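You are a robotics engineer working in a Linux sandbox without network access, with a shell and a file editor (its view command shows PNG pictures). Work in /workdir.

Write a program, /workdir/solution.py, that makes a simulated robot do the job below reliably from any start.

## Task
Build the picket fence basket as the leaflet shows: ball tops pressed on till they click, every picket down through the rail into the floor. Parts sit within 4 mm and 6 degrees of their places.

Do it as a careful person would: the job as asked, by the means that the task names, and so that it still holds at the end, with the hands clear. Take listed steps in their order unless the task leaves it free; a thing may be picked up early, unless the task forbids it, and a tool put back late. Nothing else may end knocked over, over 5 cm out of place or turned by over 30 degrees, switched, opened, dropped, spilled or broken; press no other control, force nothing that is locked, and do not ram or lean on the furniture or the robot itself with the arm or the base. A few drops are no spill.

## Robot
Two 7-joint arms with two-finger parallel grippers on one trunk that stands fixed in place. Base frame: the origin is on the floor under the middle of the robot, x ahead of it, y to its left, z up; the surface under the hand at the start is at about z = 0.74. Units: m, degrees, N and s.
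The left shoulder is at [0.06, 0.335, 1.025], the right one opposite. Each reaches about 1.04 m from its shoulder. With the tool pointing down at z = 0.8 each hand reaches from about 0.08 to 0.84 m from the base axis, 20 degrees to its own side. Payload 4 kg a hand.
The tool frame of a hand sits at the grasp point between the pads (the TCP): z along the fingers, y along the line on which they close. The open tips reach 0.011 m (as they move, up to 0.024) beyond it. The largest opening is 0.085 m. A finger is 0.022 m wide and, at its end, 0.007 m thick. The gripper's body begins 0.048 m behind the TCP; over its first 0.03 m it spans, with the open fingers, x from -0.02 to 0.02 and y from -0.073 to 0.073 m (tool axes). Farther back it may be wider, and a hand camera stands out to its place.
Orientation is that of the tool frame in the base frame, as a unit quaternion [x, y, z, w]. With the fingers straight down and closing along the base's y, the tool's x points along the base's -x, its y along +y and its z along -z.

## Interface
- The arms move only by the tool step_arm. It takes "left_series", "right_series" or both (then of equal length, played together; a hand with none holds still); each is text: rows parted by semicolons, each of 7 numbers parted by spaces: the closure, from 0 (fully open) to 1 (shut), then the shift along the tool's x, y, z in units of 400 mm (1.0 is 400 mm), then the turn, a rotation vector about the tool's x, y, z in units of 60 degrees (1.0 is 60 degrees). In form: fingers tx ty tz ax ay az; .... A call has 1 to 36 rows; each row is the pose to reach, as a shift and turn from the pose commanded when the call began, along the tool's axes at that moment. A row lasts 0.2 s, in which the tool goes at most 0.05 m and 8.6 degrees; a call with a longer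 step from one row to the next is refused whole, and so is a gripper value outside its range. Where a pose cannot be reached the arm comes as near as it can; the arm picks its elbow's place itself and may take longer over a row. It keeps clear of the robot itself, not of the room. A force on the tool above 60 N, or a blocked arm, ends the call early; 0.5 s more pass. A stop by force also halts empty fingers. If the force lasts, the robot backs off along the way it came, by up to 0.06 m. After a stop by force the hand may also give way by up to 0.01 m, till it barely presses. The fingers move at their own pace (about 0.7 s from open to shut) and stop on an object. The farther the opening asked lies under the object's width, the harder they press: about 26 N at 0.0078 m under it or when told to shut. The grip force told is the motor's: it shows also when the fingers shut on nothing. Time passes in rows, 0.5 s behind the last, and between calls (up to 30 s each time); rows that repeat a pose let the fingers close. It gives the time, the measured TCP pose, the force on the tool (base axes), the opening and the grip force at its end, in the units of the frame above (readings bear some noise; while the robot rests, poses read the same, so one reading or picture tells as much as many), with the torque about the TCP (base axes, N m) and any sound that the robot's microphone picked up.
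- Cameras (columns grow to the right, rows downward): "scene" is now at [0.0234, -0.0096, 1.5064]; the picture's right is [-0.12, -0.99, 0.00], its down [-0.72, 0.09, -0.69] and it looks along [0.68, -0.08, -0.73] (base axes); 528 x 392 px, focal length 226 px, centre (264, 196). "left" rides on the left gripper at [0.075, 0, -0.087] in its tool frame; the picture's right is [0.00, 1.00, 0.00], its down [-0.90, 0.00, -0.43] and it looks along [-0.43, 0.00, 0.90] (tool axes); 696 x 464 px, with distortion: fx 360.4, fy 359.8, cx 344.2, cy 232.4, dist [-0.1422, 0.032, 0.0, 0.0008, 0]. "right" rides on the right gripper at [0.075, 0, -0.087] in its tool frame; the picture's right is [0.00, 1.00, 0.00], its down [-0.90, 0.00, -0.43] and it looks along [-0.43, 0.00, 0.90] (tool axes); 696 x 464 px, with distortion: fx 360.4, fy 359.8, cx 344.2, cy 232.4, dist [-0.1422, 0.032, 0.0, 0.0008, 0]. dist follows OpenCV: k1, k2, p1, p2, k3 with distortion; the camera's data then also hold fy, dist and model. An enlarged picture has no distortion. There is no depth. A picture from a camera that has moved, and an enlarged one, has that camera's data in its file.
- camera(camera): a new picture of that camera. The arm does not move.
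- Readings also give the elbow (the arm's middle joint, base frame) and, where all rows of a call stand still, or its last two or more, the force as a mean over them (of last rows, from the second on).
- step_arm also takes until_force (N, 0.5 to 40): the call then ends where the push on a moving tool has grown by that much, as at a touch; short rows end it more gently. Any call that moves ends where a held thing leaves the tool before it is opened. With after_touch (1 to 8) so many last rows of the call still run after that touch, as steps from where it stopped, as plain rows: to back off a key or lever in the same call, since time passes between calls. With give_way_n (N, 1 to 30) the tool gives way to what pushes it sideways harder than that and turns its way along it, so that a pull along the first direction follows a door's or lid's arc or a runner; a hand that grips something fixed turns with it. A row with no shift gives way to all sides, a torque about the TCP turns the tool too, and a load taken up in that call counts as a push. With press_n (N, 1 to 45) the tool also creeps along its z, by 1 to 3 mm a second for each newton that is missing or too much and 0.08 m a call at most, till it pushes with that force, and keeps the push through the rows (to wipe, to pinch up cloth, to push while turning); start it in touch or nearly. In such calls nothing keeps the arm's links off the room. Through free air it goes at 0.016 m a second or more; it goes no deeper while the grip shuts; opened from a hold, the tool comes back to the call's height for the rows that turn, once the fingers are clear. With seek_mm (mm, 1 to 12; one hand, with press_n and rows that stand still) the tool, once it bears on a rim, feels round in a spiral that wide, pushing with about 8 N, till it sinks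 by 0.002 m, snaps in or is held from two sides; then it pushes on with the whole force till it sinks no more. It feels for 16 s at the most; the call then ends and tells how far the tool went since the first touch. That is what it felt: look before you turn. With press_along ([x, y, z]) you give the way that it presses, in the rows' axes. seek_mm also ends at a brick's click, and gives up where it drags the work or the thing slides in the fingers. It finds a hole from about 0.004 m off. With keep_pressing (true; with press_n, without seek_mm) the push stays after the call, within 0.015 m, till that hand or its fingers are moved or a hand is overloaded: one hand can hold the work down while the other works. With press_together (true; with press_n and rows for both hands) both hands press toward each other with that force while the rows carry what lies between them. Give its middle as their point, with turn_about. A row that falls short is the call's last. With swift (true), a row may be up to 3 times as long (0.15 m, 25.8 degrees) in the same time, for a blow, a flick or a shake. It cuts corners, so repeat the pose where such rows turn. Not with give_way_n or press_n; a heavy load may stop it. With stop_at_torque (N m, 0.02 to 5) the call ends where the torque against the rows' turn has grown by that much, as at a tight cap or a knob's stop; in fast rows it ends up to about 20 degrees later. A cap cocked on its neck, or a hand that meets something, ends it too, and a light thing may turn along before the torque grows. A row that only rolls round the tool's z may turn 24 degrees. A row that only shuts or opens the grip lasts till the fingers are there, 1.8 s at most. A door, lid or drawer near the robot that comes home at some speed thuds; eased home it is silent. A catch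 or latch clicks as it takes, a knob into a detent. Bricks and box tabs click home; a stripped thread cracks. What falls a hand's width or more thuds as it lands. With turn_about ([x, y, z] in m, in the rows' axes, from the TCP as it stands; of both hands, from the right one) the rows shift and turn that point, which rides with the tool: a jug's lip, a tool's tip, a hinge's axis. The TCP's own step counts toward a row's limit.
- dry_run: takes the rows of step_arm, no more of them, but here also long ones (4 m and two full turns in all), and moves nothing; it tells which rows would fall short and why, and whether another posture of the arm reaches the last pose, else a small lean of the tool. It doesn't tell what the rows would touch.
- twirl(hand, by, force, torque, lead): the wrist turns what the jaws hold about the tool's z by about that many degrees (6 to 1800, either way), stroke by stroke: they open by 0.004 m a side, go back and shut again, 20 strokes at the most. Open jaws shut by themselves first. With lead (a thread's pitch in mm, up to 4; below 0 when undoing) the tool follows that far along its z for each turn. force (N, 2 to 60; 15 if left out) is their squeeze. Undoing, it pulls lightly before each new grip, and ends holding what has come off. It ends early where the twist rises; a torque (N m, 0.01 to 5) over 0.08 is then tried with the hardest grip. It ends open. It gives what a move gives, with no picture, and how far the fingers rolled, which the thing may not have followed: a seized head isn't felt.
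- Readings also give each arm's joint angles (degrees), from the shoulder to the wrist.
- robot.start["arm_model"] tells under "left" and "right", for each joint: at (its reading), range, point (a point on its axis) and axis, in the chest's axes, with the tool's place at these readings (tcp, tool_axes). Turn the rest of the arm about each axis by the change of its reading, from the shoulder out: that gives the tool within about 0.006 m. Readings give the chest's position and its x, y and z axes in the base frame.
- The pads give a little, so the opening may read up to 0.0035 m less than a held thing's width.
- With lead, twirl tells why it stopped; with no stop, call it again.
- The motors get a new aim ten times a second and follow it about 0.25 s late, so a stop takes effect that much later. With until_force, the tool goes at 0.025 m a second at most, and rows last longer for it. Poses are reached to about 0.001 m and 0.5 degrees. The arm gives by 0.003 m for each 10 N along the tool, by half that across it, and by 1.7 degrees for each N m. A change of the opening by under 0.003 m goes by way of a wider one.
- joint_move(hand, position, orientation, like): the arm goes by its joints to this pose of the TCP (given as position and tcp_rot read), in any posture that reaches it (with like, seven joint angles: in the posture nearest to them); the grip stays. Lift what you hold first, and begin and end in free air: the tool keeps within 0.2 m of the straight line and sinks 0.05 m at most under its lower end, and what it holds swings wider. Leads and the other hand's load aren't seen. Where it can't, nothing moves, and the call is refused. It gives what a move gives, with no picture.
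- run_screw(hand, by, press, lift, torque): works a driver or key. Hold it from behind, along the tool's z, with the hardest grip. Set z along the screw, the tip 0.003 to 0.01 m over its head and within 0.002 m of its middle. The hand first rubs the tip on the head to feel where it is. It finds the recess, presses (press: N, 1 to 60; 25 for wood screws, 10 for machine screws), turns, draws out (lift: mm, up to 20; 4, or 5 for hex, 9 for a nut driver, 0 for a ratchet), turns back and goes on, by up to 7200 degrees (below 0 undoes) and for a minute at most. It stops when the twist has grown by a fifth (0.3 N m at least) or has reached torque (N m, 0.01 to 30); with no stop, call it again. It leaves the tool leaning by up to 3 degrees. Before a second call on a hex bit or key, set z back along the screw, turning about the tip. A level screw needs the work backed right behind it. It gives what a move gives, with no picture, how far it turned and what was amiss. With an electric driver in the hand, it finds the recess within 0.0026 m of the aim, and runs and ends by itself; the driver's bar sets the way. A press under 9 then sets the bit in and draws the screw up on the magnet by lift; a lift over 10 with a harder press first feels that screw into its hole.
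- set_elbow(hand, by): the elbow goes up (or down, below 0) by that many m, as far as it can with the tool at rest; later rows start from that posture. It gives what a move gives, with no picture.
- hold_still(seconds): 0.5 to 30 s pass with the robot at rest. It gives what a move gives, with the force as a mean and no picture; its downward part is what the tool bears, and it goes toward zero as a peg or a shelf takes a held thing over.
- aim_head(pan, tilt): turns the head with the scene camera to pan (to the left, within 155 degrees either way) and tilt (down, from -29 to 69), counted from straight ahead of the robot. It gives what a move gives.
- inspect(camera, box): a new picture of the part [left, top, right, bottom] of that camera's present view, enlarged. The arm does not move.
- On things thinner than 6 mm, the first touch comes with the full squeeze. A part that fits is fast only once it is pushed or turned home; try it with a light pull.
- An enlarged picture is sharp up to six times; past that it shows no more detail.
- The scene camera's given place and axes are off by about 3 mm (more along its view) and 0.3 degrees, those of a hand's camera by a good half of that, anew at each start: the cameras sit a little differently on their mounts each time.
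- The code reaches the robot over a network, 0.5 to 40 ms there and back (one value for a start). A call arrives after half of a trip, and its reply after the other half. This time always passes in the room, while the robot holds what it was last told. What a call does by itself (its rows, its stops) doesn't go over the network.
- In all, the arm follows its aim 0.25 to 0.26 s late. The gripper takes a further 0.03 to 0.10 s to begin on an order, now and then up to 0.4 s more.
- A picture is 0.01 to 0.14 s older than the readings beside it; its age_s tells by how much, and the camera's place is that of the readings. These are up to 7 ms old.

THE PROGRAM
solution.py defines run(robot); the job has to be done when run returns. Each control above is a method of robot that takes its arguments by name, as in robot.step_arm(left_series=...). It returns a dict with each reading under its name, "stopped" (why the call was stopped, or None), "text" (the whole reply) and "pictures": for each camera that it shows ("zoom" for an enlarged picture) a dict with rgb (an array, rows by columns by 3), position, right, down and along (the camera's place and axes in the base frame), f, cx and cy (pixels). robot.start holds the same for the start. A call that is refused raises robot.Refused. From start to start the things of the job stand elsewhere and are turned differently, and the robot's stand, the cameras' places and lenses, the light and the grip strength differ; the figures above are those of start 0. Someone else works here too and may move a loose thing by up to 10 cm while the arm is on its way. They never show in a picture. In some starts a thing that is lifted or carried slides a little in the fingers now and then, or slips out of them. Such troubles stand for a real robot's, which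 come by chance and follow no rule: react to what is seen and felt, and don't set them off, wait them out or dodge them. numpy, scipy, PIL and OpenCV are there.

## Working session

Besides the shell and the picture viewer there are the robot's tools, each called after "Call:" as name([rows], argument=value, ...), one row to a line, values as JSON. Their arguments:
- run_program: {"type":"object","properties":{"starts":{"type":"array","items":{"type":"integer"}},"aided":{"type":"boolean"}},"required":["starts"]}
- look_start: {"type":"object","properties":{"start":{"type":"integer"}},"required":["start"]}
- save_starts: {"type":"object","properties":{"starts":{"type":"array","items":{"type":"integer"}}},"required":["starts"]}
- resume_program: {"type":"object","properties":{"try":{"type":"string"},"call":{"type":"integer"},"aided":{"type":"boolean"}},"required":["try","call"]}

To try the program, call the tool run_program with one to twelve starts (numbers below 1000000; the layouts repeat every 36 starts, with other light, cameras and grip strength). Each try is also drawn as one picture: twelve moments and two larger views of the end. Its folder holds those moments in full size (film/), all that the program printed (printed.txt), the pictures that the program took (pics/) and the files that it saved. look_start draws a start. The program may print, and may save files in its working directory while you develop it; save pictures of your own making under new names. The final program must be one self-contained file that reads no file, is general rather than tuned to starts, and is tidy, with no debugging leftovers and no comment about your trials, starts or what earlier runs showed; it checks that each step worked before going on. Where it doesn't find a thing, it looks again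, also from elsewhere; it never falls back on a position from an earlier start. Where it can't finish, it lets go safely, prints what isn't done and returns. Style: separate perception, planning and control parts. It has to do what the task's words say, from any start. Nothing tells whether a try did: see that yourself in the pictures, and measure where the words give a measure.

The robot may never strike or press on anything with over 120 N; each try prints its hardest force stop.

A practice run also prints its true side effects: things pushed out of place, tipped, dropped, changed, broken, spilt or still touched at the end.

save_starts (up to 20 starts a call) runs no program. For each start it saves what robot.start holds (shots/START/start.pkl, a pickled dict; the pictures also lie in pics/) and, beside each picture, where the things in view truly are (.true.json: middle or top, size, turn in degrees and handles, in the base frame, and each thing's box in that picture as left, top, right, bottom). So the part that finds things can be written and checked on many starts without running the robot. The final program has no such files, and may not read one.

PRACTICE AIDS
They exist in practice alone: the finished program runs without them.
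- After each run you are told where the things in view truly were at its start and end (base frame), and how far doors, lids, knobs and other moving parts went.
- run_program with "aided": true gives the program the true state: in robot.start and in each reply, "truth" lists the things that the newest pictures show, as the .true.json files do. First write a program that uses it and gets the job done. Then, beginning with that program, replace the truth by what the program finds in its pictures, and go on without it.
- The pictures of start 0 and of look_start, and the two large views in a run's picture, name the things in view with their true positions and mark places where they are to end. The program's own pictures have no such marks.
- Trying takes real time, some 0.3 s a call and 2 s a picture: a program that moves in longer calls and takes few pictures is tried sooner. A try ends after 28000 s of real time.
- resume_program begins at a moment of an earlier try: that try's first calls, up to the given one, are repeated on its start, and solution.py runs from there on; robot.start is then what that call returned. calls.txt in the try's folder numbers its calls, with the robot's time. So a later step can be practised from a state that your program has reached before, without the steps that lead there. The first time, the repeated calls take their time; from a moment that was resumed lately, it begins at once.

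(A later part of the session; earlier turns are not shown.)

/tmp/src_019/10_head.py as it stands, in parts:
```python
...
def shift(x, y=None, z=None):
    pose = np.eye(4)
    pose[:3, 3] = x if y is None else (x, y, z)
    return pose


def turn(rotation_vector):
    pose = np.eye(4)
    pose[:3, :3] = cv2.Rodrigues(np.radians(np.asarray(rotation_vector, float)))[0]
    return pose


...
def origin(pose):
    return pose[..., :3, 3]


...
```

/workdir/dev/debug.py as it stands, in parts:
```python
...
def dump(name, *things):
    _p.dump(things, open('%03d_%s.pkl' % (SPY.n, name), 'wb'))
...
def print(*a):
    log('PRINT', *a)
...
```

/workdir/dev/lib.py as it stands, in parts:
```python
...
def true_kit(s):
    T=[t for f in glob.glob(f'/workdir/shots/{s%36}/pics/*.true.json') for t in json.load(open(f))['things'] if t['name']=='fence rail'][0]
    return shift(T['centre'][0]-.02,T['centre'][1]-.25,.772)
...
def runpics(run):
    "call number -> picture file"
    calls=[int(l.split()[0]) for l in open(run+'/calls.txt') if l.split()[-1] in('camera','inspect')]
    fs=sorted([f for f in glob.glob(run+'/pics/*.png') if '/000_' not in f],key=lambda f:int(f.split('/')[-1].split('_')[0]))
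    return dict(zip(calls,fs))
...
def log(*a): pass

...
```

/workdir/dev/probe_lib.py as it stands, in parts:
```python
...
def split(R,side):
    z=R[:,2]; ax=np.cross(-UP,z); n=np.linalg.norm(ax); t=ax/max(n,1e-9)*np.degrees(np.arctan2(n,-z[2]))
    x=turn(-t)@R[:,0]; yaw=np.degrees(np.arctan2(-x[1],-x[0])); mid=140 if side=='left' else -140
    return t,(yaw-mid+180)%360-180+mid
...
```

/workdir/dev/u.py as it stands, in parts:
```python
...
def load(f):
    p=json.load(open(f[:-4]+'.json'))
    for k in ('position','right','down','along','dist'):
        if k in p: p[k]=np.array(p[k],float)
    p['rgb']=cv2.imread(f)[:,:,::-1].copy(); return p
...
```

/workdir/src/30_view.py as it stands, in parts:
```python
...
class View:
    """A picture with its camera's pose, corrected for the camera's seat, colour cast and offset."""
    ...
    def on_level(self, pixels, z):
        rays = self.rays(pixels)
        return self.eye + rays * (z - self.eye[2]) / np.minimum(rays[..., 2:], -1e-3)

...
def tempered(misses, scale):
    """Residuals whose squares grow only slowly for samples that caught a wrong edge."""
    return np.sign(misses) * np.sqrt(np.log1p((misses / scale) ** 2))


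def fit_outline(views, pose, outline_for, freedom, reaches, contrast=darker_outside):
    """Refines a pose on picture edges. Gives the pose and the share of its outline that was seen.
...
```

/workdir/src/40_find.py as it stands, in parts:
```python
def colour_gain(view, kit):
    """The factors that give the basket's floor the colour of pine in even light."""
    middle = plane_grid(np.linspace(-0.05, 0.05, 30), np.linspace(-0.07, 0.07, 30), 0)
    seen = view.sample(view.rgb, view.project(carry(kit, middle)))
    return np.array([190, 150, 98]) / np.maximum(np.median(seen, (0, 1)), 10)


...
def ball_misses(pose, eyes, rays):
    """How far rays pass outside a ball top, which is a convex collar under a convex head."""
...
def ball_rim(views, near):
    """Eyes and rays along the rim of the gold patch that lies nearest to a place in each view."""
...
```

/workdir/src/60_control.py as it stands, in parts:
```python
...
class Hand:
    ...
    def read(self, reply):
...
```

```bash
cd /workdir && cat src/70_job.py; cat dev/debug.py dev/dropper.py dev/collect.py
```

```text
def pecks(reach):
    """Sideways offsets at which to try a hole, in rings up to this reach."""
    for ring, radius in enumerate(np.arange(0.001, reach + 1e-6, 0.001)):
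        yield 0 * EZ
        count = 4 + 2 * ring
        yield from (radius * axis(turn(360 * (i // 2 / count + i % 2 / 2) * EZ), 0) for i in range(count))


class Fitter:
    """Takes parts up, feels them into their holes and sets them down."""

    def __init__(self, bench, mover, scout):
        self.bench, self.mover, self.scout = bench, mover, scout

    def pick(self, part, stance):
        hand, grasp = self.mover.hands[stance.side], stance.grasp
        hand.opening = grasp.opening
        self.mover.travel(hand, raised(shift(stance.way_in) @ stance.tool, 0.04))
        try:
            tool = shift(self.scout.confirm(hand, part) / 2) @ stance.tool
            self.reach(hand, tool, shift(stance.way_in) @ tool)
            hand.set_opening(0)
            if not grasp.has_caught(hand.width):
                hand.set_opening(grasp.opening)
                raise Setback(f"the fingers missed the {part}")
        except Setback:
            part.failed_grasps += (grasp,)
            part.doubt()
            raise
        hand.part, hand.grasp, hand.hold = part, grasp, inverse(grasp.tool)
        hand.hold[[0, 2], 3] += origin(inverse(hand.pose) @ tool)[[0, 2]]
        for other in self.bench.strays_over(part, part.pose):
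            other.doubt()
        if stance.way_out.any():
            hand.door = shift(stance.way_out) @ tool
            hand.rise(0.002)
            hand.withdraw()
        hand.rise(0.03)
        if part.place and hand.holds_stick and part.shape is not POST:
            self.check_lift(hand, stance.pose, part.place)
        return hand

    def check_lift(self, hand, pose, place):
        """Puts a picket back into the slot that it was just lifted from if it has slid in the fingers."""
        part = hand.part
        slide = slide_in_fingers(hand.camera.picture(), part.shape, hand.pose @ hand.hold)
        log("LIFT", part, mm(slide))
        if slide > SLIDE_ALLOWANCE:
            hand.note_slide(slide)
            self.lower(hand, pose, place.mouths)
            self.release(hand, pose, "known" if part.attempts < 2 else "unsure", place)
            raise Setback(f"the {part} slid in the fingers")

    def reach(self, hand, tool, door):
        """Feels down to the door and from there on to the tool pose."""
        clear = hand.feel(raised(door, 0.012), 0.005)
        if clear and gap(door, tool)[0] > 0.001:
            clear, hand.door = hand.feel(door, 0.003), door
        for _ in range(2):
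            if clear and gap(hand.pose, tool)[0] > 0.0015:
                clear = hand.feel(tool, 0.003)
        if gap(hand.pose, tool)[0] > 0.003:
            for other in self.bench.strays_near(carry(hand.pose, hand.body), 0.015):
                other.doubt()
            raise Setback("the hand met something on its way")

    def hand_over(self, giver, transfer):
        """Passes the held part to the other hand, and gives that hand."""
        taker, grasp = self.mover.hands[transfer.put.side], transfer.put.grasp
        self.mover.travel(giver, transfer.offer)
        pose = giver.pose @ giver.hold @ transfer.spin
        door = pose @ shift(0, 0, 0.08) @ grasp.tool
        taker.opening = grasp.opening
        self.mover.travel(taker, shift(0.08 * taker.arm.sign * EY) @ door, alone=False)
        taker.go(door, 0.02)
        taker.door = door
        taker.feel(pose @ grasp.tool, 0.005, 4)
        taker.set_opening(0)
        log("HANDOVER", mm(origin(inverse(pose @ grasp.tool) @ taker.pose)), taker.width)
        if not grasp.has_caught(taker.width) or gap(taker.pose, pose @ grasp.tool)[0] > 0.01:
            taker.set_opening(grasp.opening)
            raise Setback(f"the other hand missed the {giver.part}")
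        taker.part, taker.grasp, taker.hold, taker.door = giver.part, grasp, inverse(grasp.tool), None
        taker.hold[[0, 2], 3] += origin(inverse(taker.pose) @ pose @ grasp.tool)[[0, 2]]
        giver.part, giver.door = None, giver.aim @ shift(0, 0, -0.05)
        giver.set_opening(giver.grasp.width + 0.016)
        return taker

    def height_over(self, hand, pose):
        return origin(hand.pose @ hand.hold)[2] - origin(pose)[2]

    def insert(self, hand, pose, mouths):
        """Lowers the held part through its holes to this pose. Gives how far short of it the hand stopped."""
        self.mover.travel(hand, raised(pose, mouths[0] + 0.03) @ inverse(hand.hold))
        for reach in (0.001, 0.002):
            if reach > 0.001:
                self.gauge(hand, raised(pose, mouths[0]))
            for offset in pecks(reach):
                short = self.lower(hand, pose @ shift(offset), mouths)
                log("PECK", mm(offset), "short", mm(short))
                if short < mouths[-1] - 0.0055:
                    return short
                self.bench.shaken |= offset.any()
                hand.rise(0.005)
        raise Setback(f"the {hand.part} doesn't go in")

    def lower(self, hand, pose, mouths):
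        height = origin(hand.aim @ hand.hold)[2] - origin(pose)[2]
        stops = [(mouth + above, step) for mouth in mouths for above, step in ((0.004, 0.005), (-0.007, 0.002))]
        stops[-1] = (-0.006, 0.002)
        for level, step in [(height, 0.004)] * bool(gap(hand.aim @ hand.hold, raised(pose, height))[0] > 0.0005) + [
                stop for stop in stops if stop[0] < height - 0.002]:
            if not hand.feel(raised(pose, level) @ inverse(hand.hold), step, 6) and level < height:
                break
        return self.height_over(hand, pose)

    def gauge(self, hand, entry):
        """Touches the rim beside a hole with the held part, to learn how far it has slid in the fingers."""
        beside = entry @ shift(0.007, 0, 0)
        for pose in (raised(entry, 0.04), raised(beside, 0.04)):
            hand.go(pose @ inverse(hand.hold), 0.012)
        if not hand.feel(raised(beside, -0.008) @ inverse(hand.hold), 0.002, 3):
            log("GAUGE", mm(self.height_over(hand, beside)))
            hand.note_slide(self.height_over(hand, beside))
        hand.rise(0.008)

    def set_down(self, hand, pose):
        tool = pose @ inverse(hand.hold)
        self.mover.travel(hand, raised(tool, 0.03))
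        if hand.feel(raised(tool, 0.012), 0.004, 4):
            hand.feel(raised(tool, -0.010), 0.002, 4)

    def release(self, hand, pose, state, place=None):
        if origin(hand.pose)[2] - origin(hand.aim)[2] > 0.001:
            hand.rise(origin(hand.pose)[2] - origin(hand.aim)[2])
        part, hand.part = hand.part, None
        part.put(pose, state, place)
        hand.set_opening(hand.grasp.opening)
        hand.rise(0.04)

    def let_go(self, hand):
        """Lowers the held part as it hangs, where it came from, till it touches something, and leaves it there."""
        self.mover.travel(hand, shift((hand.part.middle - origin(hand.aim)) * (1, 1, 0)) @ hand.aim)
        hand.feel(raised(hand.aim, TABLE_HEIGHT - origin(hand.aim)[2]), 0.004, 3)
        self.release(hand, hand.pose @ hand.hold, "lost")

    def press(self, hand, part, force):
        """Presses a part home with the shut fingertips. Gives how far its top then stands too high."""
        top = carry(part.pose, part.shape.top * EZ)
        tool = pressing_pose(hand.arm, self.bench.relief(part), hand.aim, top)
        if tool is None:
            raise Setback(f"no fingertip reaches the top of the {part}")
        self.mover.travel(hand, raised(tool, 0.03))
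        hand.set_opening(0)
        hand.feel(raised(tool, 0.004), 0.003, force)
        hand.feel(raised(tool, -0.014), 0.002, force)
        proud = origin(hand.pose)[2] - origin(tool)[2]
        log("PRESS", part, mm(proud))
        hand.rise(0.02)
        return proud

    def put(self, hand, pose, place):
        """Takes the held part to a place and makes sure that it sits there."""
        part, snaps = hand.part, hand.snaps
        if not place.mouths:
            self.set_down(hand, pose)
            steady = part.shape is BALL and tilt_of(pose) < 5 and tilt_of(part.pose) < 5
            part.detours += tilt_of(pose) > 5
            return self.release(hand, pose, "known" if steady else "unsure")
        short = self.insert(hand, pose, place.mouths)
        if part.shape is BALL and hand.snaps == snaps:
            hand.feel(raised(hand.aim, -0.012), 0.002, 16)
        log("PUT", part, place.step, mm(short), mm(self.height_over(hand, pose)), hand.snaps - snaps)
        self.release(hand, pose, "known", place)
        if part.shape is RAIL:
            self.scout.check_rail(hand, part)
        elif hand.snaps == snaps if part.shape is BALL else short > 0.003:
            part.doubt()
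            if abs(self.press(hand, part, 30 if part.shape is BALL else 6)) > 0.003:
                raise Setback(f"the {part} is not home")
            part.put(pose, place=place)

    def push(self, hand, part, stroke):
        """Feels for the ground behind a part and pushes it along."""
        self.mover.travel(hand, raised(stroke.start, 0.03))
        self.bench.shaken = True
        for other in self.bench.strays_near(swept(part.points, stroke.push), 0.008):
            other.doubt()
        ground = raised(stroke.start, -PUSHING_HEIGHT)
        touched = not (hand.feel(raised(ground, 0.026), 0.005, 3) and hand.feel(raised(ground, -0.005), 0.002, 3))
        early = origin(hand.pose)[2] - origin(ground)[2] if touched else 0
        log("pusher early", mm(early), touched)
        if early < 0.024:
            hand.go(raised(stroke.start, early), 0.004)
            hand.feel(shift(stroke.push) @ hand.aim, 0.005, 3)
            part.put(shift((origin(hand.aim) - origin(stroke.start)) * (1, 1, 0)) @ part.pose, "unsure")
            hand.feel(shift(-0.008 * unit(stroke.push)) @ hand.aim)

    def carry_out(self, plan):
        plan.part.attempts += 1
        log("PLAN", describe(plan))
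        if plan.transfer:
            hand = self.pick(plan.part, plan.transfer.pick)
            if plan.transfer.offer is not None:
                hand = self.hand_over(hand, plan.transfer)
            self.put(hand, plan.transfer.put.pose, plan.place)
        elif plan.picket:
            hand = self.pick(plan.picket, plan.pick)
            self.push(hand, plan.part, plan.stroke)
            self.put(hand, plan.pick.pose, plan.picket.place)
        else:
            hand = self.mover.hands[plan.stroke.side]
            hand.opening = 0
            self.push(hand, plan.part, plan.stroke)


class Job:
    """Works through the leaflet. After each setback it looks again and carries on from what it sees."""

    MOST_ATTEMPTS, MOST_SETBACKS = 12, 20

    def __init__(self, robot):
        self.bench = Bench()
        self.mover = Mover(robot, self.bench)
        self.scout = Scout(robot, self.bench, self.mover)
        self.fitter = Fitter(self.bench, self.mover, self.scout)
        self.planner = Planner(self.bench, self.mover.arms, self.mover.side_costs)

    def put_aside(self, hand, places):
        """Puts what a hand holds at the first of these places that it can get to."""
        bench, part = self.bench, hand.part
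        for place in bench.free(places, part):
            puts = stances([hand.arm], bench.relief(part), part.shape, bench.pose_of(place), grasps=[hand.grasp])
            if puts:
                roll = hand.arm.joints(hand.aim)[6]
                put = min(puts[hand.side, hand.grasp], key=lambda put: put.cost + abs(put.roll - roll) / 120)
                return self.fitter.put(hand, put.pose, place)

    def recover(self):
        """Gets the hands clear and empty after a setback."""
        for hand in self.mover.working[-1:]:
            with suppress(Setback):
                hand.withdraw()
                lift = self.bench.relief(hand.part).lift(hand.aim, hand.body)
                hand.feel(raised(hand.aim, np.clip(lift + 0.03, 0.03, 0.18)), 0.005, 15)
        for hand in self.mover.hands.values():
            for places_for in (holders, beds, open_spots):
                with suppress(Setback):
                    if hand.part:
                        self.scout.check_tray()
                        if hand.holds_stick and places_for is not beds:
                            self.scout.check_hold(hand)
                        self.put_aside(hand, places_for(hand.part.shape))
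            with suppress(Setback):
                if hand.part:
                    self.fitter.let_go(hand)
        self.bench.shaken = True

    def places_for(self, part, step):
        return [place for place in self.bench.open_places()
                if (place.step, place.shape, place.colour) == (step, part.shape, part.colour)
                and not self.bench.strays_over(part, self.bench.pose_of(place))]

    def plans(self):
        """What could be done next, in the order of preference. Nothing goes on before posts and rail stand."""
        bench, planner = self.bench, self.planner
        steps = sorted({place.step for place in bench.open_places()})
        parts = [part for part in bench.standing() if not part.fitted and part.attempts < self.MOST_ATTEMPTS]
        for part in sorted(parts, key=lambda part: part.shape is BALL):
            if not (part.place or part.vetted):
                if part.shape is not BALL or (steps[0] < 4 and planner.is_awkward(part)):
                    yield planner.retrieve(part, self.places_for(part, steps[0]))
                part.vetted = True
        for step in steps[:1] if steps and steps[0] < 4 else steps:
            due, hard = {part: self.places_for(part, step) for part in parts}, []
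            for place in bench.open_places():
                hard.append(cheapest(planner.fit(part, place) for part in parts if place in due[part]))
                if hard[-1].cost < planner.EASY:
                    yield hard[-1]
            yield cheapest(hard + [planner.retrieve(part, due[part]) for part in parts if due[part] and not part.place])

    def advance(self):
        """Does the one thing that is due next. Tells whether there was any that could be done."""
        self.scout.refresh()
        plan = next((plan for plan in self.plans() if np.isfinite(plan.cost)), None)
        if plan:
            self.fitter.carry_out(plan)
        return plan is not None

    def work(self):
        """Goes on as long as something can be done, then looks the basket over."""
        for _ in range(self.MOST_SETBACKS):
            try:
                while self.advance():
                    pass
                return self.scout.review()
            except Setback as setback:
                print(f"Setback: {setback}.")
                self.recover()

    def build(self):
        for _ in range(2):
            if self.bench.open_places():
                for part in self.bench.parts:
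                    part.state = "lost" if part.state == "missing" else part.state
                self.work()
        with suppress(Setback):
            self.mover.park()
        for place in self.bench.open_places():
            print(f"Not done: the {place}.")


def run(robot):
    Job(robot).build()


# ---- development wrapper ----
import builtins as _b, time as _t, pickle as _p, traceback as _tb
np.set_printoptions(suppress=True, linewidth=220, precision=4)
_log = open('log.txt', 'w')
def log(*a): _b.print(*a, file=_log, flush=True)
def mm(v): return np.round(np.asarray(v) * 1000, 1)
_STD = ('time_s', 'left_', 'right_', 'chest', 'head', 'left joints', 'right joints')
class _Spy:
    def __init__(s, robot): s._r = robot; s.n = 0; s.truth = robot.start.get('truth'); s.last = robot.start; s.t0 = _t.time()
    def __getattr__(s, name):
        f = getattr(s._r, name)
        if name in ('start', 'Refused'): return f
        def call(**kw):
            if s.n == CAP: s.n += 1; raise RuntimeError('too many calls')
            try: r = f(**kw)
            except s._r.Refused as e:
                s.n += 1; log('  #%d REFUSED' % s.n, name, e); raise
            s.n += 1
            if 'truth' in r: s.truth = r['truth']
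            side = kw.get('hand') or ('left' if 'left_series' in kw else 'right' if 'right_series' in kw else None)
            if side and side + '_position' in r:
                s.last = r
                rows = kw.get(side + '_series', '').count(';') + 1
                log('  #%d %.0fs/%.0fs %s %s%d' % (s.n, r['time_s'], _t.time() - s.t0, side[0], name[:1], rows), mm(r[side + '_position']), 'F', r[side + '_ft_force'], 'T', r[side + '_ft_torque'], 'w%.1f' % (r[side + '_grip_width'] * 1000),
                    'q', np.round(r[side + '_joint angles']).astype(int), {k: v for k, v in kw.items() if k in ('until_force', 'press_n', 'seek_mm')} or '',
                    ' | '.join(l.replace('the force on the tool changed by as much as was asked; the commanded pose now lies on the row\'s line, as far along as the tool got','TOUCH')[:150] for l in r['text'].split('\n') if not l.startswith(_STD)))
                for h in _HOOKS: h(side, r)
            elif name in ('camera', 'inspect'): log('  #%d' % s.n, name, kw)
            else: log('  #%d' % s.n, name, kw)
            return r
        return call
_HOOKS = []; CAP = 850
def dump(name, *things):
    _p.dump(things, open('%03d_%s.pkl' % (SPY.n, name), 'wb'))
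_run = run
def run(robot):
    global SPY
    SPY = _Spy(robot)
    try: _run(SPY)
    except Exception:
        log(_tb.format_exc()); _b.print(_tb.format_exc()[-100:])
        SPY.camera(camera='scene'); SPY.camera(camera='left'); SPY.camera(camera='right')
def print(*a):
    log('PRINT', *a)
_init = Job.__init__
def _job_init(self, robot):
    global JOB
    JOB = self; _init(self, robot)
Job.__init__ = _job_init
def _track(side, r):
    hand = JOB.mover.hands[side]
    if hand.part and r.get('truth'):
        pose = shift(r[side + '_position']); pose[:3, :3] = Rotation.from_quat(r[side + '_tcp_rot']).as_matrix()
        s = hand.part.shape; c = carry(pose @ hand.hold, (s.foot + s.top) / 2 * EZ)
        t = min(r['truth'], key=lambda t: np.linalg.norm(t['centre'] - c) + (0 if s.name.split()[-1] in t['name'] else 1))
        d = pose[:3, :3].T @ (t['centre'] - c)
        if np.linalg.norm(d) < 0.06 or s is not BALL:
            log('        TRUE', t['name'], mm(d), 'base', mm(t['centre'] - c), 'tilt', t['tilt'], 'yaw', t['yaw'], 'model', round(tilt_of(pose @ hand.hold), 1), round(yaw_of(pose @ hand.hold), 1))
        if 0.005 < np.linalg.norm(d) < 0.03: log('SLIDE', s.name, mm(d), mm(t['centre'] - c), t['tilt'])
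_HOOKS.append(_track)

def describe(plan):
    if not np.isfinite(plan.cost): return 'NO WAY'
    if plan.stroke: return '%s %.1f PUSH %s %s with %s lean %.0f' % (plan.part, plan.cost, plan.stroke.side, mm(plan.stroke.push), plan.picket, 180 - tilt_of(plan.stroke.start))
    T = plan.transfer
    return '%s %.1f %s%s -> %s step %d tilt %.0f; %.1f+%.1f lean %.0f %.0f g %s way %s' % (plan.part, plan.cost, T.pick.side, ' HANDOVER' * (T.offer is not None), mm(origin(plan.place.pose)[:2]), plan.place.step, tilt_of(plan.place.pose), T.pick.cost, T.put.cost, 180 - tilt_of(T.pick.tool), 180 - tilt_of(T.put.tool), mm(carry(T.pick.grasp.tool, FINGERTIP * EZ)), mm(T.pick.way_out) if T.pick.way_out.any() else 0)
# ---- deliberate drops, to get pictures of fallen parts ----
_rng = np.random.default_rng()
DROP = dict(row=None, odds={})
_travel, _step = Mover.travel, Hand.follow
def _travel2(self, hand, pose, alone=True):
    DROP['arm'] = bool(hand.part) and alone and _rng.random() < DROP['odds'].get(hand.part.shape, 0) and not getattr(hand.part, 'dropped', 0)
    try: _travel(self, hand, pose, alone)
    finally: DROP['arm'] = False
Mover.travel = _travel2
_get = _Spy.__getattr__
def _get2(s, name):
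    f = _get(s, name)
    if name != 'step_arm': return f
    def call(**kw):
        key = [k for k in kw if k.endswith('series')][0]; rows = kw[key].split('; ')
        if not DROP.get('arm') or len(rows) < 6: return f(**kw)
        DROP['arm'] = False; hand = JOB.mover.hands[key.split('_')[0]]; hand.part.dropped = 1
        k = min(int(_rng.uniform(-0.05, 1.05) * len(rows)), len(rows) - 2); k = max(k, 0); c = '%.5f' % (1 - (hand.width + 0.004) / FULL_OPENING)
        log('DROPPING', hand.part, k, len(rows))
        kw[key] = '; '.join(rows[:k] + [c + r[r.index(' '):] for r in rows[k:k + 2]])
        r0 = f(**kw)
        h = 0.11 if r0[key.split('_')[0] + '_position'][2] < 0.99 else 0.0
        up = ' '.join('%.4f' % x for x in Rotation.from_quat(r0[key.split('_')[0] + '_tcp_rot']).as_matrix()[2] * h); r = f(**{key: f'{c} {up} 0 0 0; {c} {up} 0 0 0; 1 {up} 0 0 0; 1 {up} 0 0 0; 1 {up} 0 0 0'}); r['stopped'] = 'dropped'
        return r
    return call
_Spy.__getattr__ = _get2
def state(part):
    b = JOB.bench
    return dict(kit=b.kit, floor=b.floor, leaflet=b.leaflet, shape=part.shape.name, colour=part.colour, part=part.pose, truth=SPY.truth,
                hands={s: (h.pose, h.width, h.joints) for s, h in JOB.mover.hands.items()},
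                parts=[(p.shape.name, p.pose, p.colour, p.fitted) for p in b.standing(part)],
                cams={c.name: (c.seat, c.gain, c.offset) for c in [JOB.scout.head] + [h.camera for h in JOB.mover.hands.values()]})
_run0 = _run
def _run(robot):
    DROP['odds'] = {POST: 0.15, RAIL: 0.3, PICKET: 0.2, HEART: 0.4, BALL: 0.2}
    _run0(robot)
def state(part):
    b = JOB.bench
    return dict(kit=b.kit, floor=b.floor, leaflet=b.leaflet, shape=part.shape.name, colour=part.colour, part=part.pose, truth=SPY.truth,
                hands={s: (h.pose, h.width, h.joints) for s, h in JOB.mover.hands.items()},
                parts=[(p.shape.name, p.pose, p.colour, None if p.place is None else p.place.step) for p in b.standing(part)],
                cams={c.name: (c.seat, c.gain, c.offset) for c in [JOB.scout.head] + [h.camera for h in JOB.mover.hands.values()]})
SHOTS = []
_develop, _screened, _round, _examine, _rearrange = Camera.develop, Scout.screened, Scout.views_round, Scout.examine_part, Planner.retrieve
def _develop2(self, picture):
    v = _develop(self, picture); v.name = self.name; return v
def _screened2(self, view, *without):
    if without: SHOTS.append((SPY.n, view.name, state(without[0])))
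    return _screened(self, view, *without)
def true_of(part):
    others = [p.middle for p in JOB.bench.standing(part)]
    cands = [t for s in SHOTS[-4:] for t in s[2]['truth'] or () if part.shape.name.split()[-1] in t['name']]
    return max(cands, key=lambda t: min(np.linalg.norm(t['centre'] - o) for o in others), default=None)
def _round2(self, part, target, close_on=None):
    SHOTS.clear(); views = _round(self, part, target, close_on); t = true_of(part)
    dump('wide' if close_on is None else 'close', list(SHOTS), t)
    if t: log('FELL', part, mm(carry(inverse(self.bench.kit), t['centre'])), t['tilt'], t['yaw'], t['foot_top_z'])
    return views
def _rearrange2(self, part, places):
    dump('plan', state(part)); return _rearrange(self, part, places)
Camera.develop, Scout.screened, Scout.views_round, Planner.retrieve = _develop2, _screened2, _round2, _rearrange2
```

```bash
cd /workdir && cat dev/lib.py dev/t_b.py dev/t_rand.py dev/pics.py dev/ed.py dev/sum.sh dev/story.sh; ls; ls runs 2>/dev/null | tail -30
```

```text
import glob,sys
sys.path.insert(0,'/workdir/dev')
for _f in sorted(glob.glob('/workdir/src/*.py')): exec(compile(open(_f).read(),_f,'exec'))
from u import load,shots,ortho
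import pickle,json,time
np.set_printoptions(suppress=True,linewidth=200,precision=3)
def true_kit(s):
    T=[t for f in glob.glob(f'/workdir/shots/{s%36}/pics/*.true.json') for t in json.load(open(f))['things'] if t['name']=='fence rail'][0]
    return shift(T['centre'][0]-.02,T['centre'][1]-.25,.772)
def tile(ims,n,f='/workdir/dev/a.png'):
    H=max(i.shape[0] for i in ims);W=max(i.shape[1] for i in ims);o=[]
    for i in ims:
        c=np.zeros((H,W,3),'u1');c[:i.shape[0],:i.shape[1]]=i;o.append(c)
    while len(o)%n:o.append(o[0]*0)
    cv2.imwrite(f,np.vstack([np.hstack(o[i:i+n]) for i in range(0,len(o),n)]))
def runpics(run):
    "call number -> picture file"
    calls=[int(l.split()[0]) for l in open(run+'/calls.txt') if l.split()[-1] in('camera','inspect')]
    fs=sorted([f for f in glob.glob(run+'/pics/*.png') if '/000_' not in f],key=lambda f:int(f.split('/')[-1].split('_')[0]))
    return dict(zip(calls,fs))
def draw(v,pts,col=(0,255,0),im=None):
    if im is None: im=np.clip(v.rgb[:,:,::-1],0,255).astype('u1').copy()
    for u in v.project(pts):
        if abs(u).max()<5000: cv2.circle(im,(int(u[0]*16),int(u[1]*16)),14,col,-1,cv2.LINE_AA,4)
    return im
def mm(v): return np.round(np.asarray(v)*1000,1)
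SH={s.name:s for s in (POST,BALL,PICKET,HEART,RAIL)}
def truth_near(d,shape,c):
    return min(d['truth'],key=lambda t: np.linalg.norm(t['centre']-c)+(0 if shape.name.split()[-1] in t['name'] else 1))

def log(*a): pass

def describe(plan):
    if not np.isfinite(plan.cost): return 'NO WAY'
    if plan.stroke: return '%s %.1f PUSH %s %s with %s lean %.0f' % (plan.part, plan.cost, plan.stroke.side, mm(plan.stroke.push), plan.picket, 180 - tilt_of(plan.stroke.start))
    T = plan.transfer
    return '%s %.1f %s%s -> %s step %d tilt %.0f; %.1f+%.1f lean %.0f %.0f g %s way %s' % (plan.part, plan.cost, T.pick.side, ' HANDOVER' * (T.offer is not None), mm(origin(plan.place.pose)[:2]), plan.place.step, tilt_of(plan.place.pose), T.pick.cost, T.put.cost, 180 - tilt_of(T.pick.tool), 180 - tilt_of(T.put.tool), mm(carry(T.pick.grasp.tool, FINGERTIP * EZ)), mm(T.pick.way_out) if T.pick.way_out.any() else 0)
exec(open('/workdir/dev/lib.py').read())
import re
ims=[]
for run in sorted(glob.glob('/workdir/runs/015_start*')):
    R=runpics(run)
    sh,t=pickle.load(open(sorted(glob.glob(run+'/*_fell.pkl'))[0],'rb')); st=sh[0][2]; kit=st['kit']
    L=[(int(m[1]),m[2]) for l in open(run+'/log.txt') for m in [re.match(r"  #(\d+) inspect \{'camera': '(left|right)'",l)] if m]
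    for (a,c),(b,d) in zip(L,L[1:]):
        if b==a+2 and c==d and a+1 not in R:
            vs=[View(load(R[n]),*st['cams'][c]) for n in (a,b)]
            near=vs[0].on_level(vs[0].size/2,0.768)
            p=measure_ball(vs,near)
            if p is None: print(a,None); continue
            B=Bench(); B.kit=kit
            q=measure_ball(vs,origin(B.resting(p)),True)
            print(run[-8:],a,mm(carry(inverse(kit),origin(p))),round(tilt_of(p)),None if q is None else (mm(carry(inverse(kit),origin(q))),round(tilt_of(q))))
            im=draw(vs[1],carry(q,silhouette(BALL,carry(inverse(q),vs[1].eye))[:,0]))
            u=vs[1].project(origin(q)).astype(int); ims.append(cv2.resize(cv2.getRectSubPix(im,(340,340),(float(u[0]),float(u[1]))),(170,170),interpolation=cv2.INTER_AREA))
tile(ims,8)
import sys
a=sys.argv[1:]; sys.argv=sys.argv[:1]
__name__='x'
exec(open('/workdir/dev/t_plan.py').read())
def case(kind,seed):
    rng=np.random.default_rng(seed); shape={'post':POST,'picket':PICKET,'ball':BALL}[kind]; lay=int(rng.integers(36))
    done={POST:rng.integers(0,4),BALL:rng.integers(5,9),PICKET:rng.integers(9,19)}[shape]
    if done==18: shape=HEART
    job=world(true_kit(lay),B[lay][0] if lay in B else None,done); b=job.bench
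    if shape is BALL: b.parts.append(Part(BALL,np.eye(4)))
    col=b.places[done].colour
    part=b.loose(shape,col)[0]; relief=b.relief(part)
    while True:
        x=rng.uniform(-190,130); y={POST:rng.uniform(-130,330),BALL:rng.uniform(-250,250)}.get(shape,rng.uniform(-330,130))
        g=(relief.ground_at(carry(b.kit,(x/1e3,y/1e3,0)))-.772)*1e3
        aa=(x,y,g+{POST:9,BALL:12}.get(shape,2.6),rng.uniform(0,360),81.6 if shape is BALL else 90)
        pose=b.kit@lie(shape,*aa); P=carry(pose,shape_points(shape,0.002))
        if (P[:,2]>relief.ground_at(P)-0.001).all() and relief.tree.query(P)[0].min()>0.0015 and (shape is not BALL or np.ptp(relief.ground_at(origin(pose)+edge_circle(0*EZ,.004,1)[:,0]))==0): break
    part.put(pose); print('==',kind,seed,'lay',lay,'done',done,np.round(aa).astype(int).tolist(),flush=True)
    return job,part
if a:
  for seed in (range(int(a[1]),int(a[2])) if len(a)==3 and int(a[2])-int(a[1])>20 else map(int,a[1:])):
    solve(*case(a[0],seed))
import sys; a=sys.argv[1:]
exec(open('/workdir/dev/lib.py').read())
ims=[]
for s in a[1:]:
    run,ns=s.split(':'); R=runpics('/workdir/runs/'+run)
    for n in ns.split(','):
        lo,hi=(map(int,n.split('-')) if '-' in n else (int(n),int(n)))
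        for k in [k for k in R if lo<=k<=hi]:
            im=cv2.resize(cv2.imread(R[k]),(1600//int(a[0]),1066//int(a[0])),interpolation=cv2.INTER_AREA); cv2.putText(im,run[9:]+':%d'%k,(4,16),0,.55,(0,255,0),2); ims.append(im)
tile(ims,int(a[0]))
class Ed:
    def __init__(s,f): s.f='/workdir/src/'+f.replace('.py','')+'.py'; s.s=open(s.f).read()
    def rep(s,a,b):
        assert s.s.count(a)==1,(s.s.count(a),a); s.s=s.s.replace(a,b); return s.save()
    def cut(s,a,b,new):
        i=s.s.index(a); j=len(s.s) if b is None else s.s.index(b,i); s.s=s.s[:i]+new+s.s[j:]; return s.save()
    def save(s): open(s.f,'w').write(s.s); return s
#!/bin/bash
# short summary of runs: sum.sh 012
for d in /workdir/runs/$1_start*; do echo "## $(basename $d)"; grep -h "${2:-PUT\|Error\|Setback\|REPOST\|leant\|REFUSED\|PRINT\|pushed\|stroke\|out of reach\|left the}" $d/log.txt | cut -c1-${3:-150}; done
#!/bin/bash
# story.sh RUN START [width]: drops and recoveries only
f=/workdir/runs/$1_start$2/log.txt; echo "## $2"
awk '/^  #/{n=$1} /PLAN|CROOKED|HOLD|^TRAY|^MAT|DROPPING|FELL|SEARCH|EXAMINE|PRINT|pusher|REFUSED|Error|^spot|PRESS|GAUGE|leant/{ if(/FELL/&&s[$0]++)next; print n, $0}' $f | sed 's/np.float64//; s/array//g; s/PRINT Setback: /!! /; s/ picket//; s/  */ /g; s/ g \[[^]]*\]//; s/ way 0//' | awk '/CROOKED|DROPPING|!!|PRINT/{f=2} /HANDOVER|PUSH|step 0/{f=f>1?f:1} f>0{if(!(/slipped/&&d))print; d=/DROPPING/; if(/PLAN/&&!/step 0|PUSH/)f--}' | cut -c1-${3:-115}
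dev
pics
runs
shots
solution.py
src
src_v1
start0
018_start42
018_start43
018_start44
018_start45
018_start46
018_start47
019_start1
019_start2
019_start3
019_start4
020_start48
020_start49
020_start50
020_start51
020_start52
020_start53
021_start54
021_start55
021_start56
021_start57
021_start58
021_start59
021_start60
021_start61
021_start62
021_start63
021_start64
021_start65
022_start62
023_start62
```

```bash
cd /workdir && cat dev/t_plan.py | head -60; python dev/pics.py 4 021_start63:142,154,156,158,183,194,196,201,206,232,234,238
```

```text
exec(open('/workdir/dev/lib.py').read())
B=pickle.load(open('/workdir/dev/balls.pkl','rb'))
class R: start=pickle.load(open(f'/workdir/shots/0/start.pkl','rb'))
def world(kit,leaflet=None,done=0):
    job=Job(R); b=job.bench; b.kit=b.floor=kit; b.leaflet=leaflet
    for a in job.mover.arms: a.bench=kit
    cols=['pink','white','white','pink','pink','white','white','red','white','pink']
    b.parts=[Part(p.shape,b.pose_of(p),place=p) for p in holders(POST)+holders(RAIL)]+[Part(HEART if c=='red' else PICKET,b.pose_of(p),c,place=p) for p,c in zip(holders(PICKET),cols)]
    for pl in b.places[:done]:
        if pl.shape is BALL: b.parts.append(Part(BALL,np.eye(4)))
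        b.loose(pl.shape,pl.colour)[0].put(b.pose_of(pl),place=pl)
    return job
def from_state(st):
    job=world(st['kit'],st['leaflet']); b=job.bench; b.parts=[]; b.floor=st.get('floor',b.kit)
    for n,p,c,step in st['parts']:
        part=Part(SH[n],p,c); b.parts.append(part)
        if step is not None: part.place=min([q for q in (b.places if step else holders(part.shape)) if q.shape is part.shape],key=lambda q:gap(b.pose_of(q),p)[0])
    part=Part(SH[st['shape']],st['part'],st['colour']); b.parts.append(part)
    return job,part
def lie(shape,x,y,z,heading,tilt=90,roll=0): return shift(x/1e3,y/1e3,z/1e3)@turn(heading*EZ)@turn(tilt*EY)@turn(roll*EZ)@shift(-shape.middle*(shape is not BALL))
def solve(job,part):
    t=time.time()
    for i in range(4):
        if part.place or (part.shape is BALL and i and tilt_of(part.pose)<5 and carry(inverse(job.bench.kit),part.middle)[0]<-.14): break
        step=next(p.step for p in job.bench.places if (p.shape,p.colour)==(part.shape,part.colour))
        plan=job.planner.retrieve(part,job.places_for(part,step)); print('   ',describe(plan))
        if plan.transfer: part.put(plan.transfer.put.pose,'known',plan.place if plan.place.mouths else None)
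        elif plan.stroke: part.put(shift(plan.stroke.push)@part.pose)
        else: break
    if time.time()-t>20: print('   %.0fs'%(time.time()-t))
CASES=[(POST,0,(54,-36,9,130)),(POST,3,(0,0,9,30)),(POST,1,(-84,181,-11,120)),(POST,2,(0,125,-11,0)),(POST,2,(-100,250,-11,90)),(POST,2,(-88,20,-11,90)),(POST,2,(20,250,-11,0)),
  (PICKET,9,(25,-130,-17.5,0)),(PICKET,9,(3,-123,-17.5,184)),(PICKET,15,(3,-123,-17.5,184)),(PICKET,9,(-25,73,69,90,9)),(PICKET,10,(22,-105,50,90,6)),(PICKET,11,(-5,-169,54,180,43)),
  (PICKET,10,(-95,-220,-17.5,90)),(PICKET,10,(-140,-60,-17.5,45)),(PICKET,10,(0,0,2.5,90)),(PICKET,14,(-95,-170,5.5,0)),(PICKET,12,(-120,-120,-17.5,180)),(PICKET,12,(-120,-120,-17.5,0)),(HEART,18,(-130,-50,-17.5,60)),(PICKET,12,(10,0,52,0,45)),(PICKET,12,(-105,-60,45,0,22)),
  (BALL,6,(0,0,12,40,81.6)),(BALL,6,(-40,50,12,40,81.6)),(BALL,6,(40,-50,19,0,0)),(BALL,6,(-95,40,-8,140,81.6)),(BALL,6,(10,120,-8,0,81.6)),(BALL,6,(10,-120,-8,0,81.6)),(BALL,6,(100,0,-8,90,81.6))]
if __name__=='__main__':
  for k in (map(int,sys.argv[1:]) if sys.argv[1:] else range(len(CASES))):
    shape,done,a=CASES[k]
    job=world(true_kit(13),B[13][0],done); b=job.bench
    if shape is BALL: b.parts.append(Part(BALL,np.eye(4)))
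    pose=b.kit@lie(shape,*a)
    part=min([p for p in b.parts if p.shape is shape and not p.fitted],key=lambda p:gap(p.pose,pose)[0]); part.put(pose)
    print('==',k,part,done,a); solve(job,part)
```

View /workdir/dev/a.png

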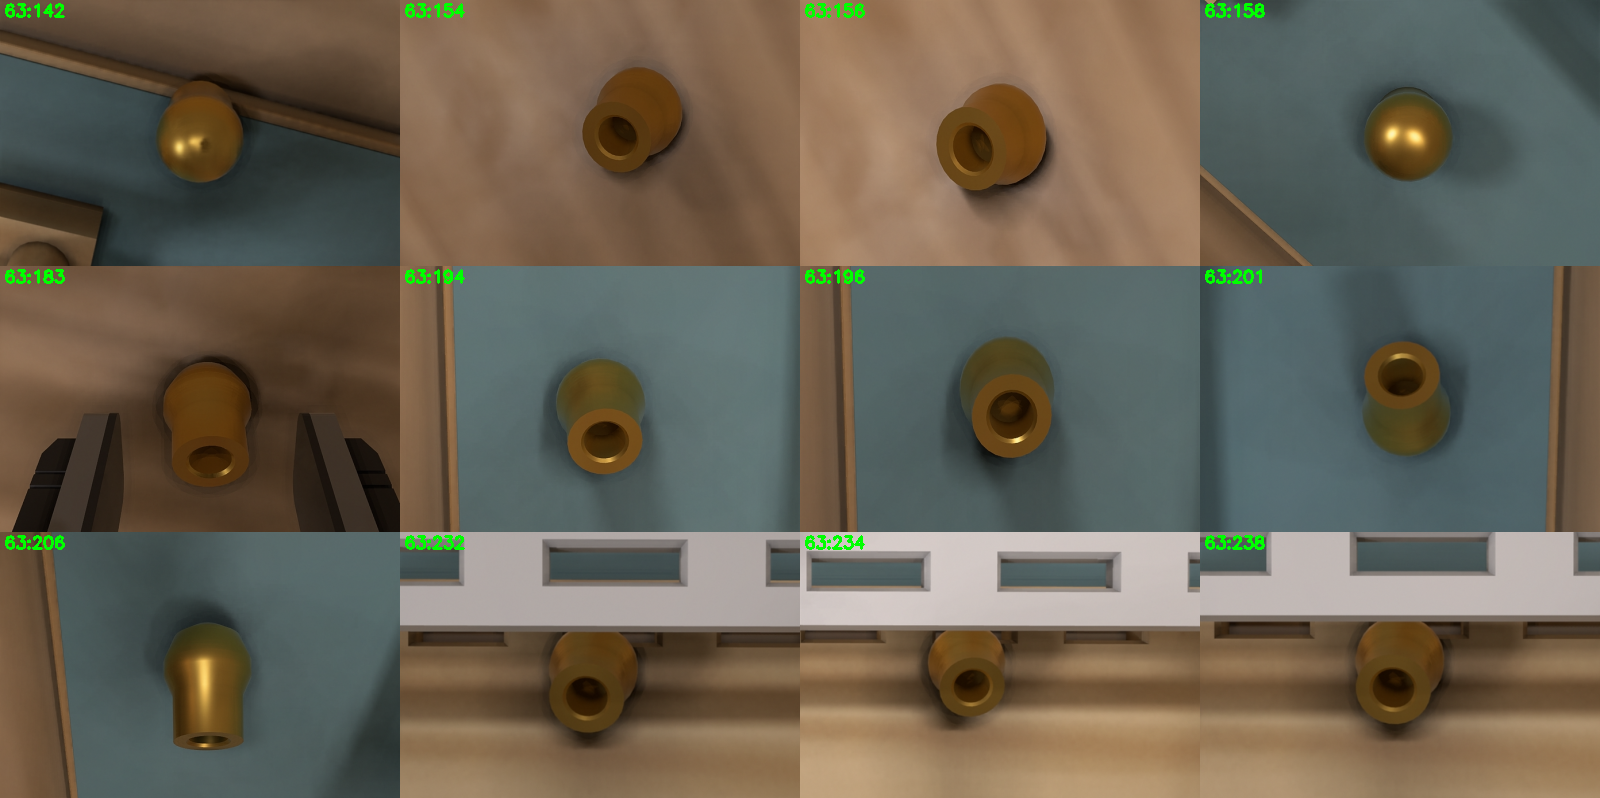

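```bash
cd /workdir && head -20 runs/021_start63/calls.txt; ls runs/021_start63/pics | head -20; cat dev/u.py | head -30
cat > dev/mk_bp.py <<'EOF'
exec(open('/workdir/dev/lib.py').read())
import re
out=[]
for run in sorted(glob.glob('/workdir/runs/01[5-9]_start*')+glob.glob('/workdir/runs/02[01]_start*')):
    R=runpics(run); s=int(run.split('start')[-1]); kit=true_kit(s)
    gains={}
    for n,f in R.items():
        c=f.split('_')[-1][:-4]
        if c in SIDES and c not in gains and n<40:
            v=View(load(f)); k,_=fit_outline([v],kit,floor_outline,[0.02,0.02,0,0,0,3],(0.016,0.008,0.004,0.002)); gains[c]=colour_gain(v,k)
    if len(gains)<2: continue
    J={n:json.load(open(f[:-4]+'.json')) for n,f in R.items() if 'zoom' in f}
    for a in J:
        if a+2 in J and a+1 not in R and abs(np.linalg.norm(np.subtract(J[a]['position'],J[a+2]['position'])[:2])-0.06)<0.004:
            out.append((run,a,R[a],R[a+2],gains,kit,J[a]))
print(len(out),out[0][-1]); pickle.dump(out,open('/workdir/dev/bp.pkl','wb'))
EOF
python dev/mk_bp.py
```

```text
1 1.0 s step_arm
2 8.7 s joint_move
3 9.4 s step_arm
4 15.6 s joint_move
5 16.8 s aim_head
6 16.8 s camera
7 17.3 s inspect
8 23.8 s step_arm
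9 23.8 s camera
10 27.5 s step_arm
11 27.5 s camera
12 31.2 s step_arm
13 31.2 s camera
14 38.3 s step_arm
15 43.9 s step_arm
16 43.9 s camera
17 47.6 s step_arm
18 47.7 s camera
19 51.3 s step_arm
20 51.3 s camera
000_left.json
000_left.png
000_right.json
000_right.png
000_scene.json
000_scene.png
008_scene.json
008_scene.png
009_zoom.json
009_zoom.png
012_left.json
012_left.png
014_left.json
014_left.png
017_left.json
017_left.png
022_right.json
022_right.png
024_right.json
024_right.png
import json,cv2,numpy as np
def load(f):
    p=json.load(open(f[:-4]+'.json'))
    for k in ('position','right','down','along','dist'):
        if k in p: p[k]=np.array(p[k],float)
    p['rgb']=cv2.imread(f)[:,:,::-1].copy(); return p
def project(pic,P):
    d=np.asarray(P,float)-pic['position']; z=d@pic['along']; x=d@pic['right']/z; y=d@pic['down']/z
    if 'dist' in pic:
        k1,k2,p1,p2,k3=pic['dist']; r2=x*x+y*y; k=1+k1*r2+k2*r2*r2+k3*r2**3
        x,y=x*k+2*p1*x*y+p2*(r2+2*x*x),y*k+p1*(r2+2*y*y)+2*p2*x*y
    return np.stack([pic['cx']+pic['f']*x,pic['cy']+pic.get('fy',pic['f'])*y],-1)
def ortho(pic,o,a,b,ra,rb,res,grid=10,gain=1):
    A=np.arange(ra[0],ra[1],res);B=np.arange(rb[0],rb[1],res)
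    P=np.array(o)+(A[None,:,None]*np.array(a)+B[:,None,None]*np.array(b))/1000
    uv=project(pic,P).astype('f4')-0.5
    im=cv2.remap(pic['rgb'][:,:,::-1].copy(),uv[...,0],uv[...,1],cv2.INTER_CUBIC)
    im=np.clip(im*float(gain),0,255).astype('u1')
    ov=im.copy()
    for g in range(int(np.ceil(ra[0]/grid))*grid,int(ra[1]),grid):
        x=int(round((g-ra[0])/res)); cv2.line(ov,(x,0),(x,9999),(0,255,0),1)
    for g in range(int(np.ceil(rb[0]/grid))*grid,int(rb[1]),grid):
        x=int(round((g-rb[0])/res)); cv2.line(ov,(0,x),(9999,x),(0,255,0),1)
    im=cv2.addWeighted(im,.75,ov,.25,0)
    for g in range(int(np.ceil(ra[0]/grid/2))*grid*2,int(ra[1]),grid*2): cv2.putText(im,str(g),(int((g-ra[0])/res),10),0,.35,(0,255,255))
    for g in range(int(np.ceil(rb[0]/grid))*grid,int(rb[1]),grid): cv2.putText(im,str(g),(0,int((g-rb[0])/res)),0,.35,(0,255,255))
    return im
import glob,pickle
def shots(run):
    F,S=pickle.load(open(run+'/shots.pkl','rb'))
292 {'position': [0.377, 0.1871, 1.0447], 'right': [-0.8669, -0.4985, -0.0011], 'down': [-0.4848, 0.8427, 0.2342], 'along': [-0.1158, 0.2035, -0.9722], 'f': 1776.2, 'cx': 351.7, 'cy': 659.5, 'age_s': 0.107}
```

```bash
cd /workdir && cat > dev/bl.py <<'EOF'
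exec(open('/workdir/dev/lib.py').read())
import re
BP=pickle.load(open('/workdir/dev/bp.pkl','rb'))
def pair(i):
    run,a,fa,fb,gains,kit,J=BP[i]
    v=View(load(fa)); near=v.on_level(v.size/2,0.768)
    c='left' if near[1]-origin(kit)[1]/2>0 else 'right'
    try:
        for l in open(run+'/log.txt'):
            m=re.match(r"  #%d inspect \{'camera': '(left|right)'"%a,l)
            if m: c=m[1]
    except OSError: pass
    return run[14:].replace('start','')+':%d'%a,[View(load(f),gain=gains[c]) for f in (fa,fb)],near,kit
EOF
cat > dev/t_b2.py <<'EOF'
exec(open('/workdir/dev/bl.py').read())
def fits_of(views,near):
    rims = ball_rim(views, near)
    if not rims: return None
    eyes, rays = np.concatenate(rims, 1)
    middle = rims[0][1].mean(0)
    centre = eyes[0] + middle * (near[2] - eyes[0, 2]) / middle[2]
    out={}; freedom = np.array([0.02, 0.02, 0.02])
    for tilt in (0,81.6,116.6,149,180):
      fits=[]
      for heading in range(0,360,90) if tilt%180 else (0,):
        def pose_of(state):
            return shift(centre + state[:3] * freedom) @ turn((heading + state[3] * 90) * EZ) @ turn(tilt * EY)
        def misses(state):
            return ball_misses(pose_of(state), eyes, rays) + PALE_RIM * (1 + state[4] / 12)
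        state = np.zeros(5)
        for scale in (0.003, 0.0007):
            state = least_squares(lambda trial: np.r_[tempered(misses(trial), scale), trial], state, method="lm").x
        off = np.abs(misses(state))
        fits.append((np.minimum(off, 0.003).mean(), np.mean(off < 0.0008), pose_of(state)))
      out[tilt]=min(fits,key=lambda f:f[0])
    return out
res={}
for i in range(int(sys.argv[1]),len(BP),2):
    name,vs,near,kit=pair(i); o=fits_of(vs,near); res[i]=o
pickle.dump(res,open('/tmp/b2_%s.pkl'%sys.argv[1],'wb'))
EOF
export OMP_NUM_THREADS=1 OPENBLAS_NUM_THREADS=1; time (python dev/t_b2.py 0 & python dev/t_b2.py 1; wait)
cat > /tmp/s.py <<'EOF'
exec(open('/workdir/dev/bl.py').read())
res={**pickle.load(open('/tmp/b2_0.pkl','rb')),**pickle.load(open('/tmp/b2_1.pkl','rb'))}
n=0
for i in sorted(res):
    o=res[i]; name=BP[i][0][14:].replace('start','')+':%d'%BP[i][1]
    if o is None: print(i,name,None); continue
    best=min(o,key=lambda t:o[t][0])
    if best==0 and sorted(f[0] for f in o.values())[1]-o[0][0]>0.00003: n+=1; continue
    print(i,name,best,' '.join('%.2f/%.0f'%(f[0]*1e3,f[2][2,3]*1e3-772) for f in o.values()))
print(n)
EOF
python /tmp/s.py | tail -130 | cut -c1-75 | column -c 160
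```

```text
real	8m10.204s
user	16m2.328s
sys	0m0.555s
bash: column: command not found
```

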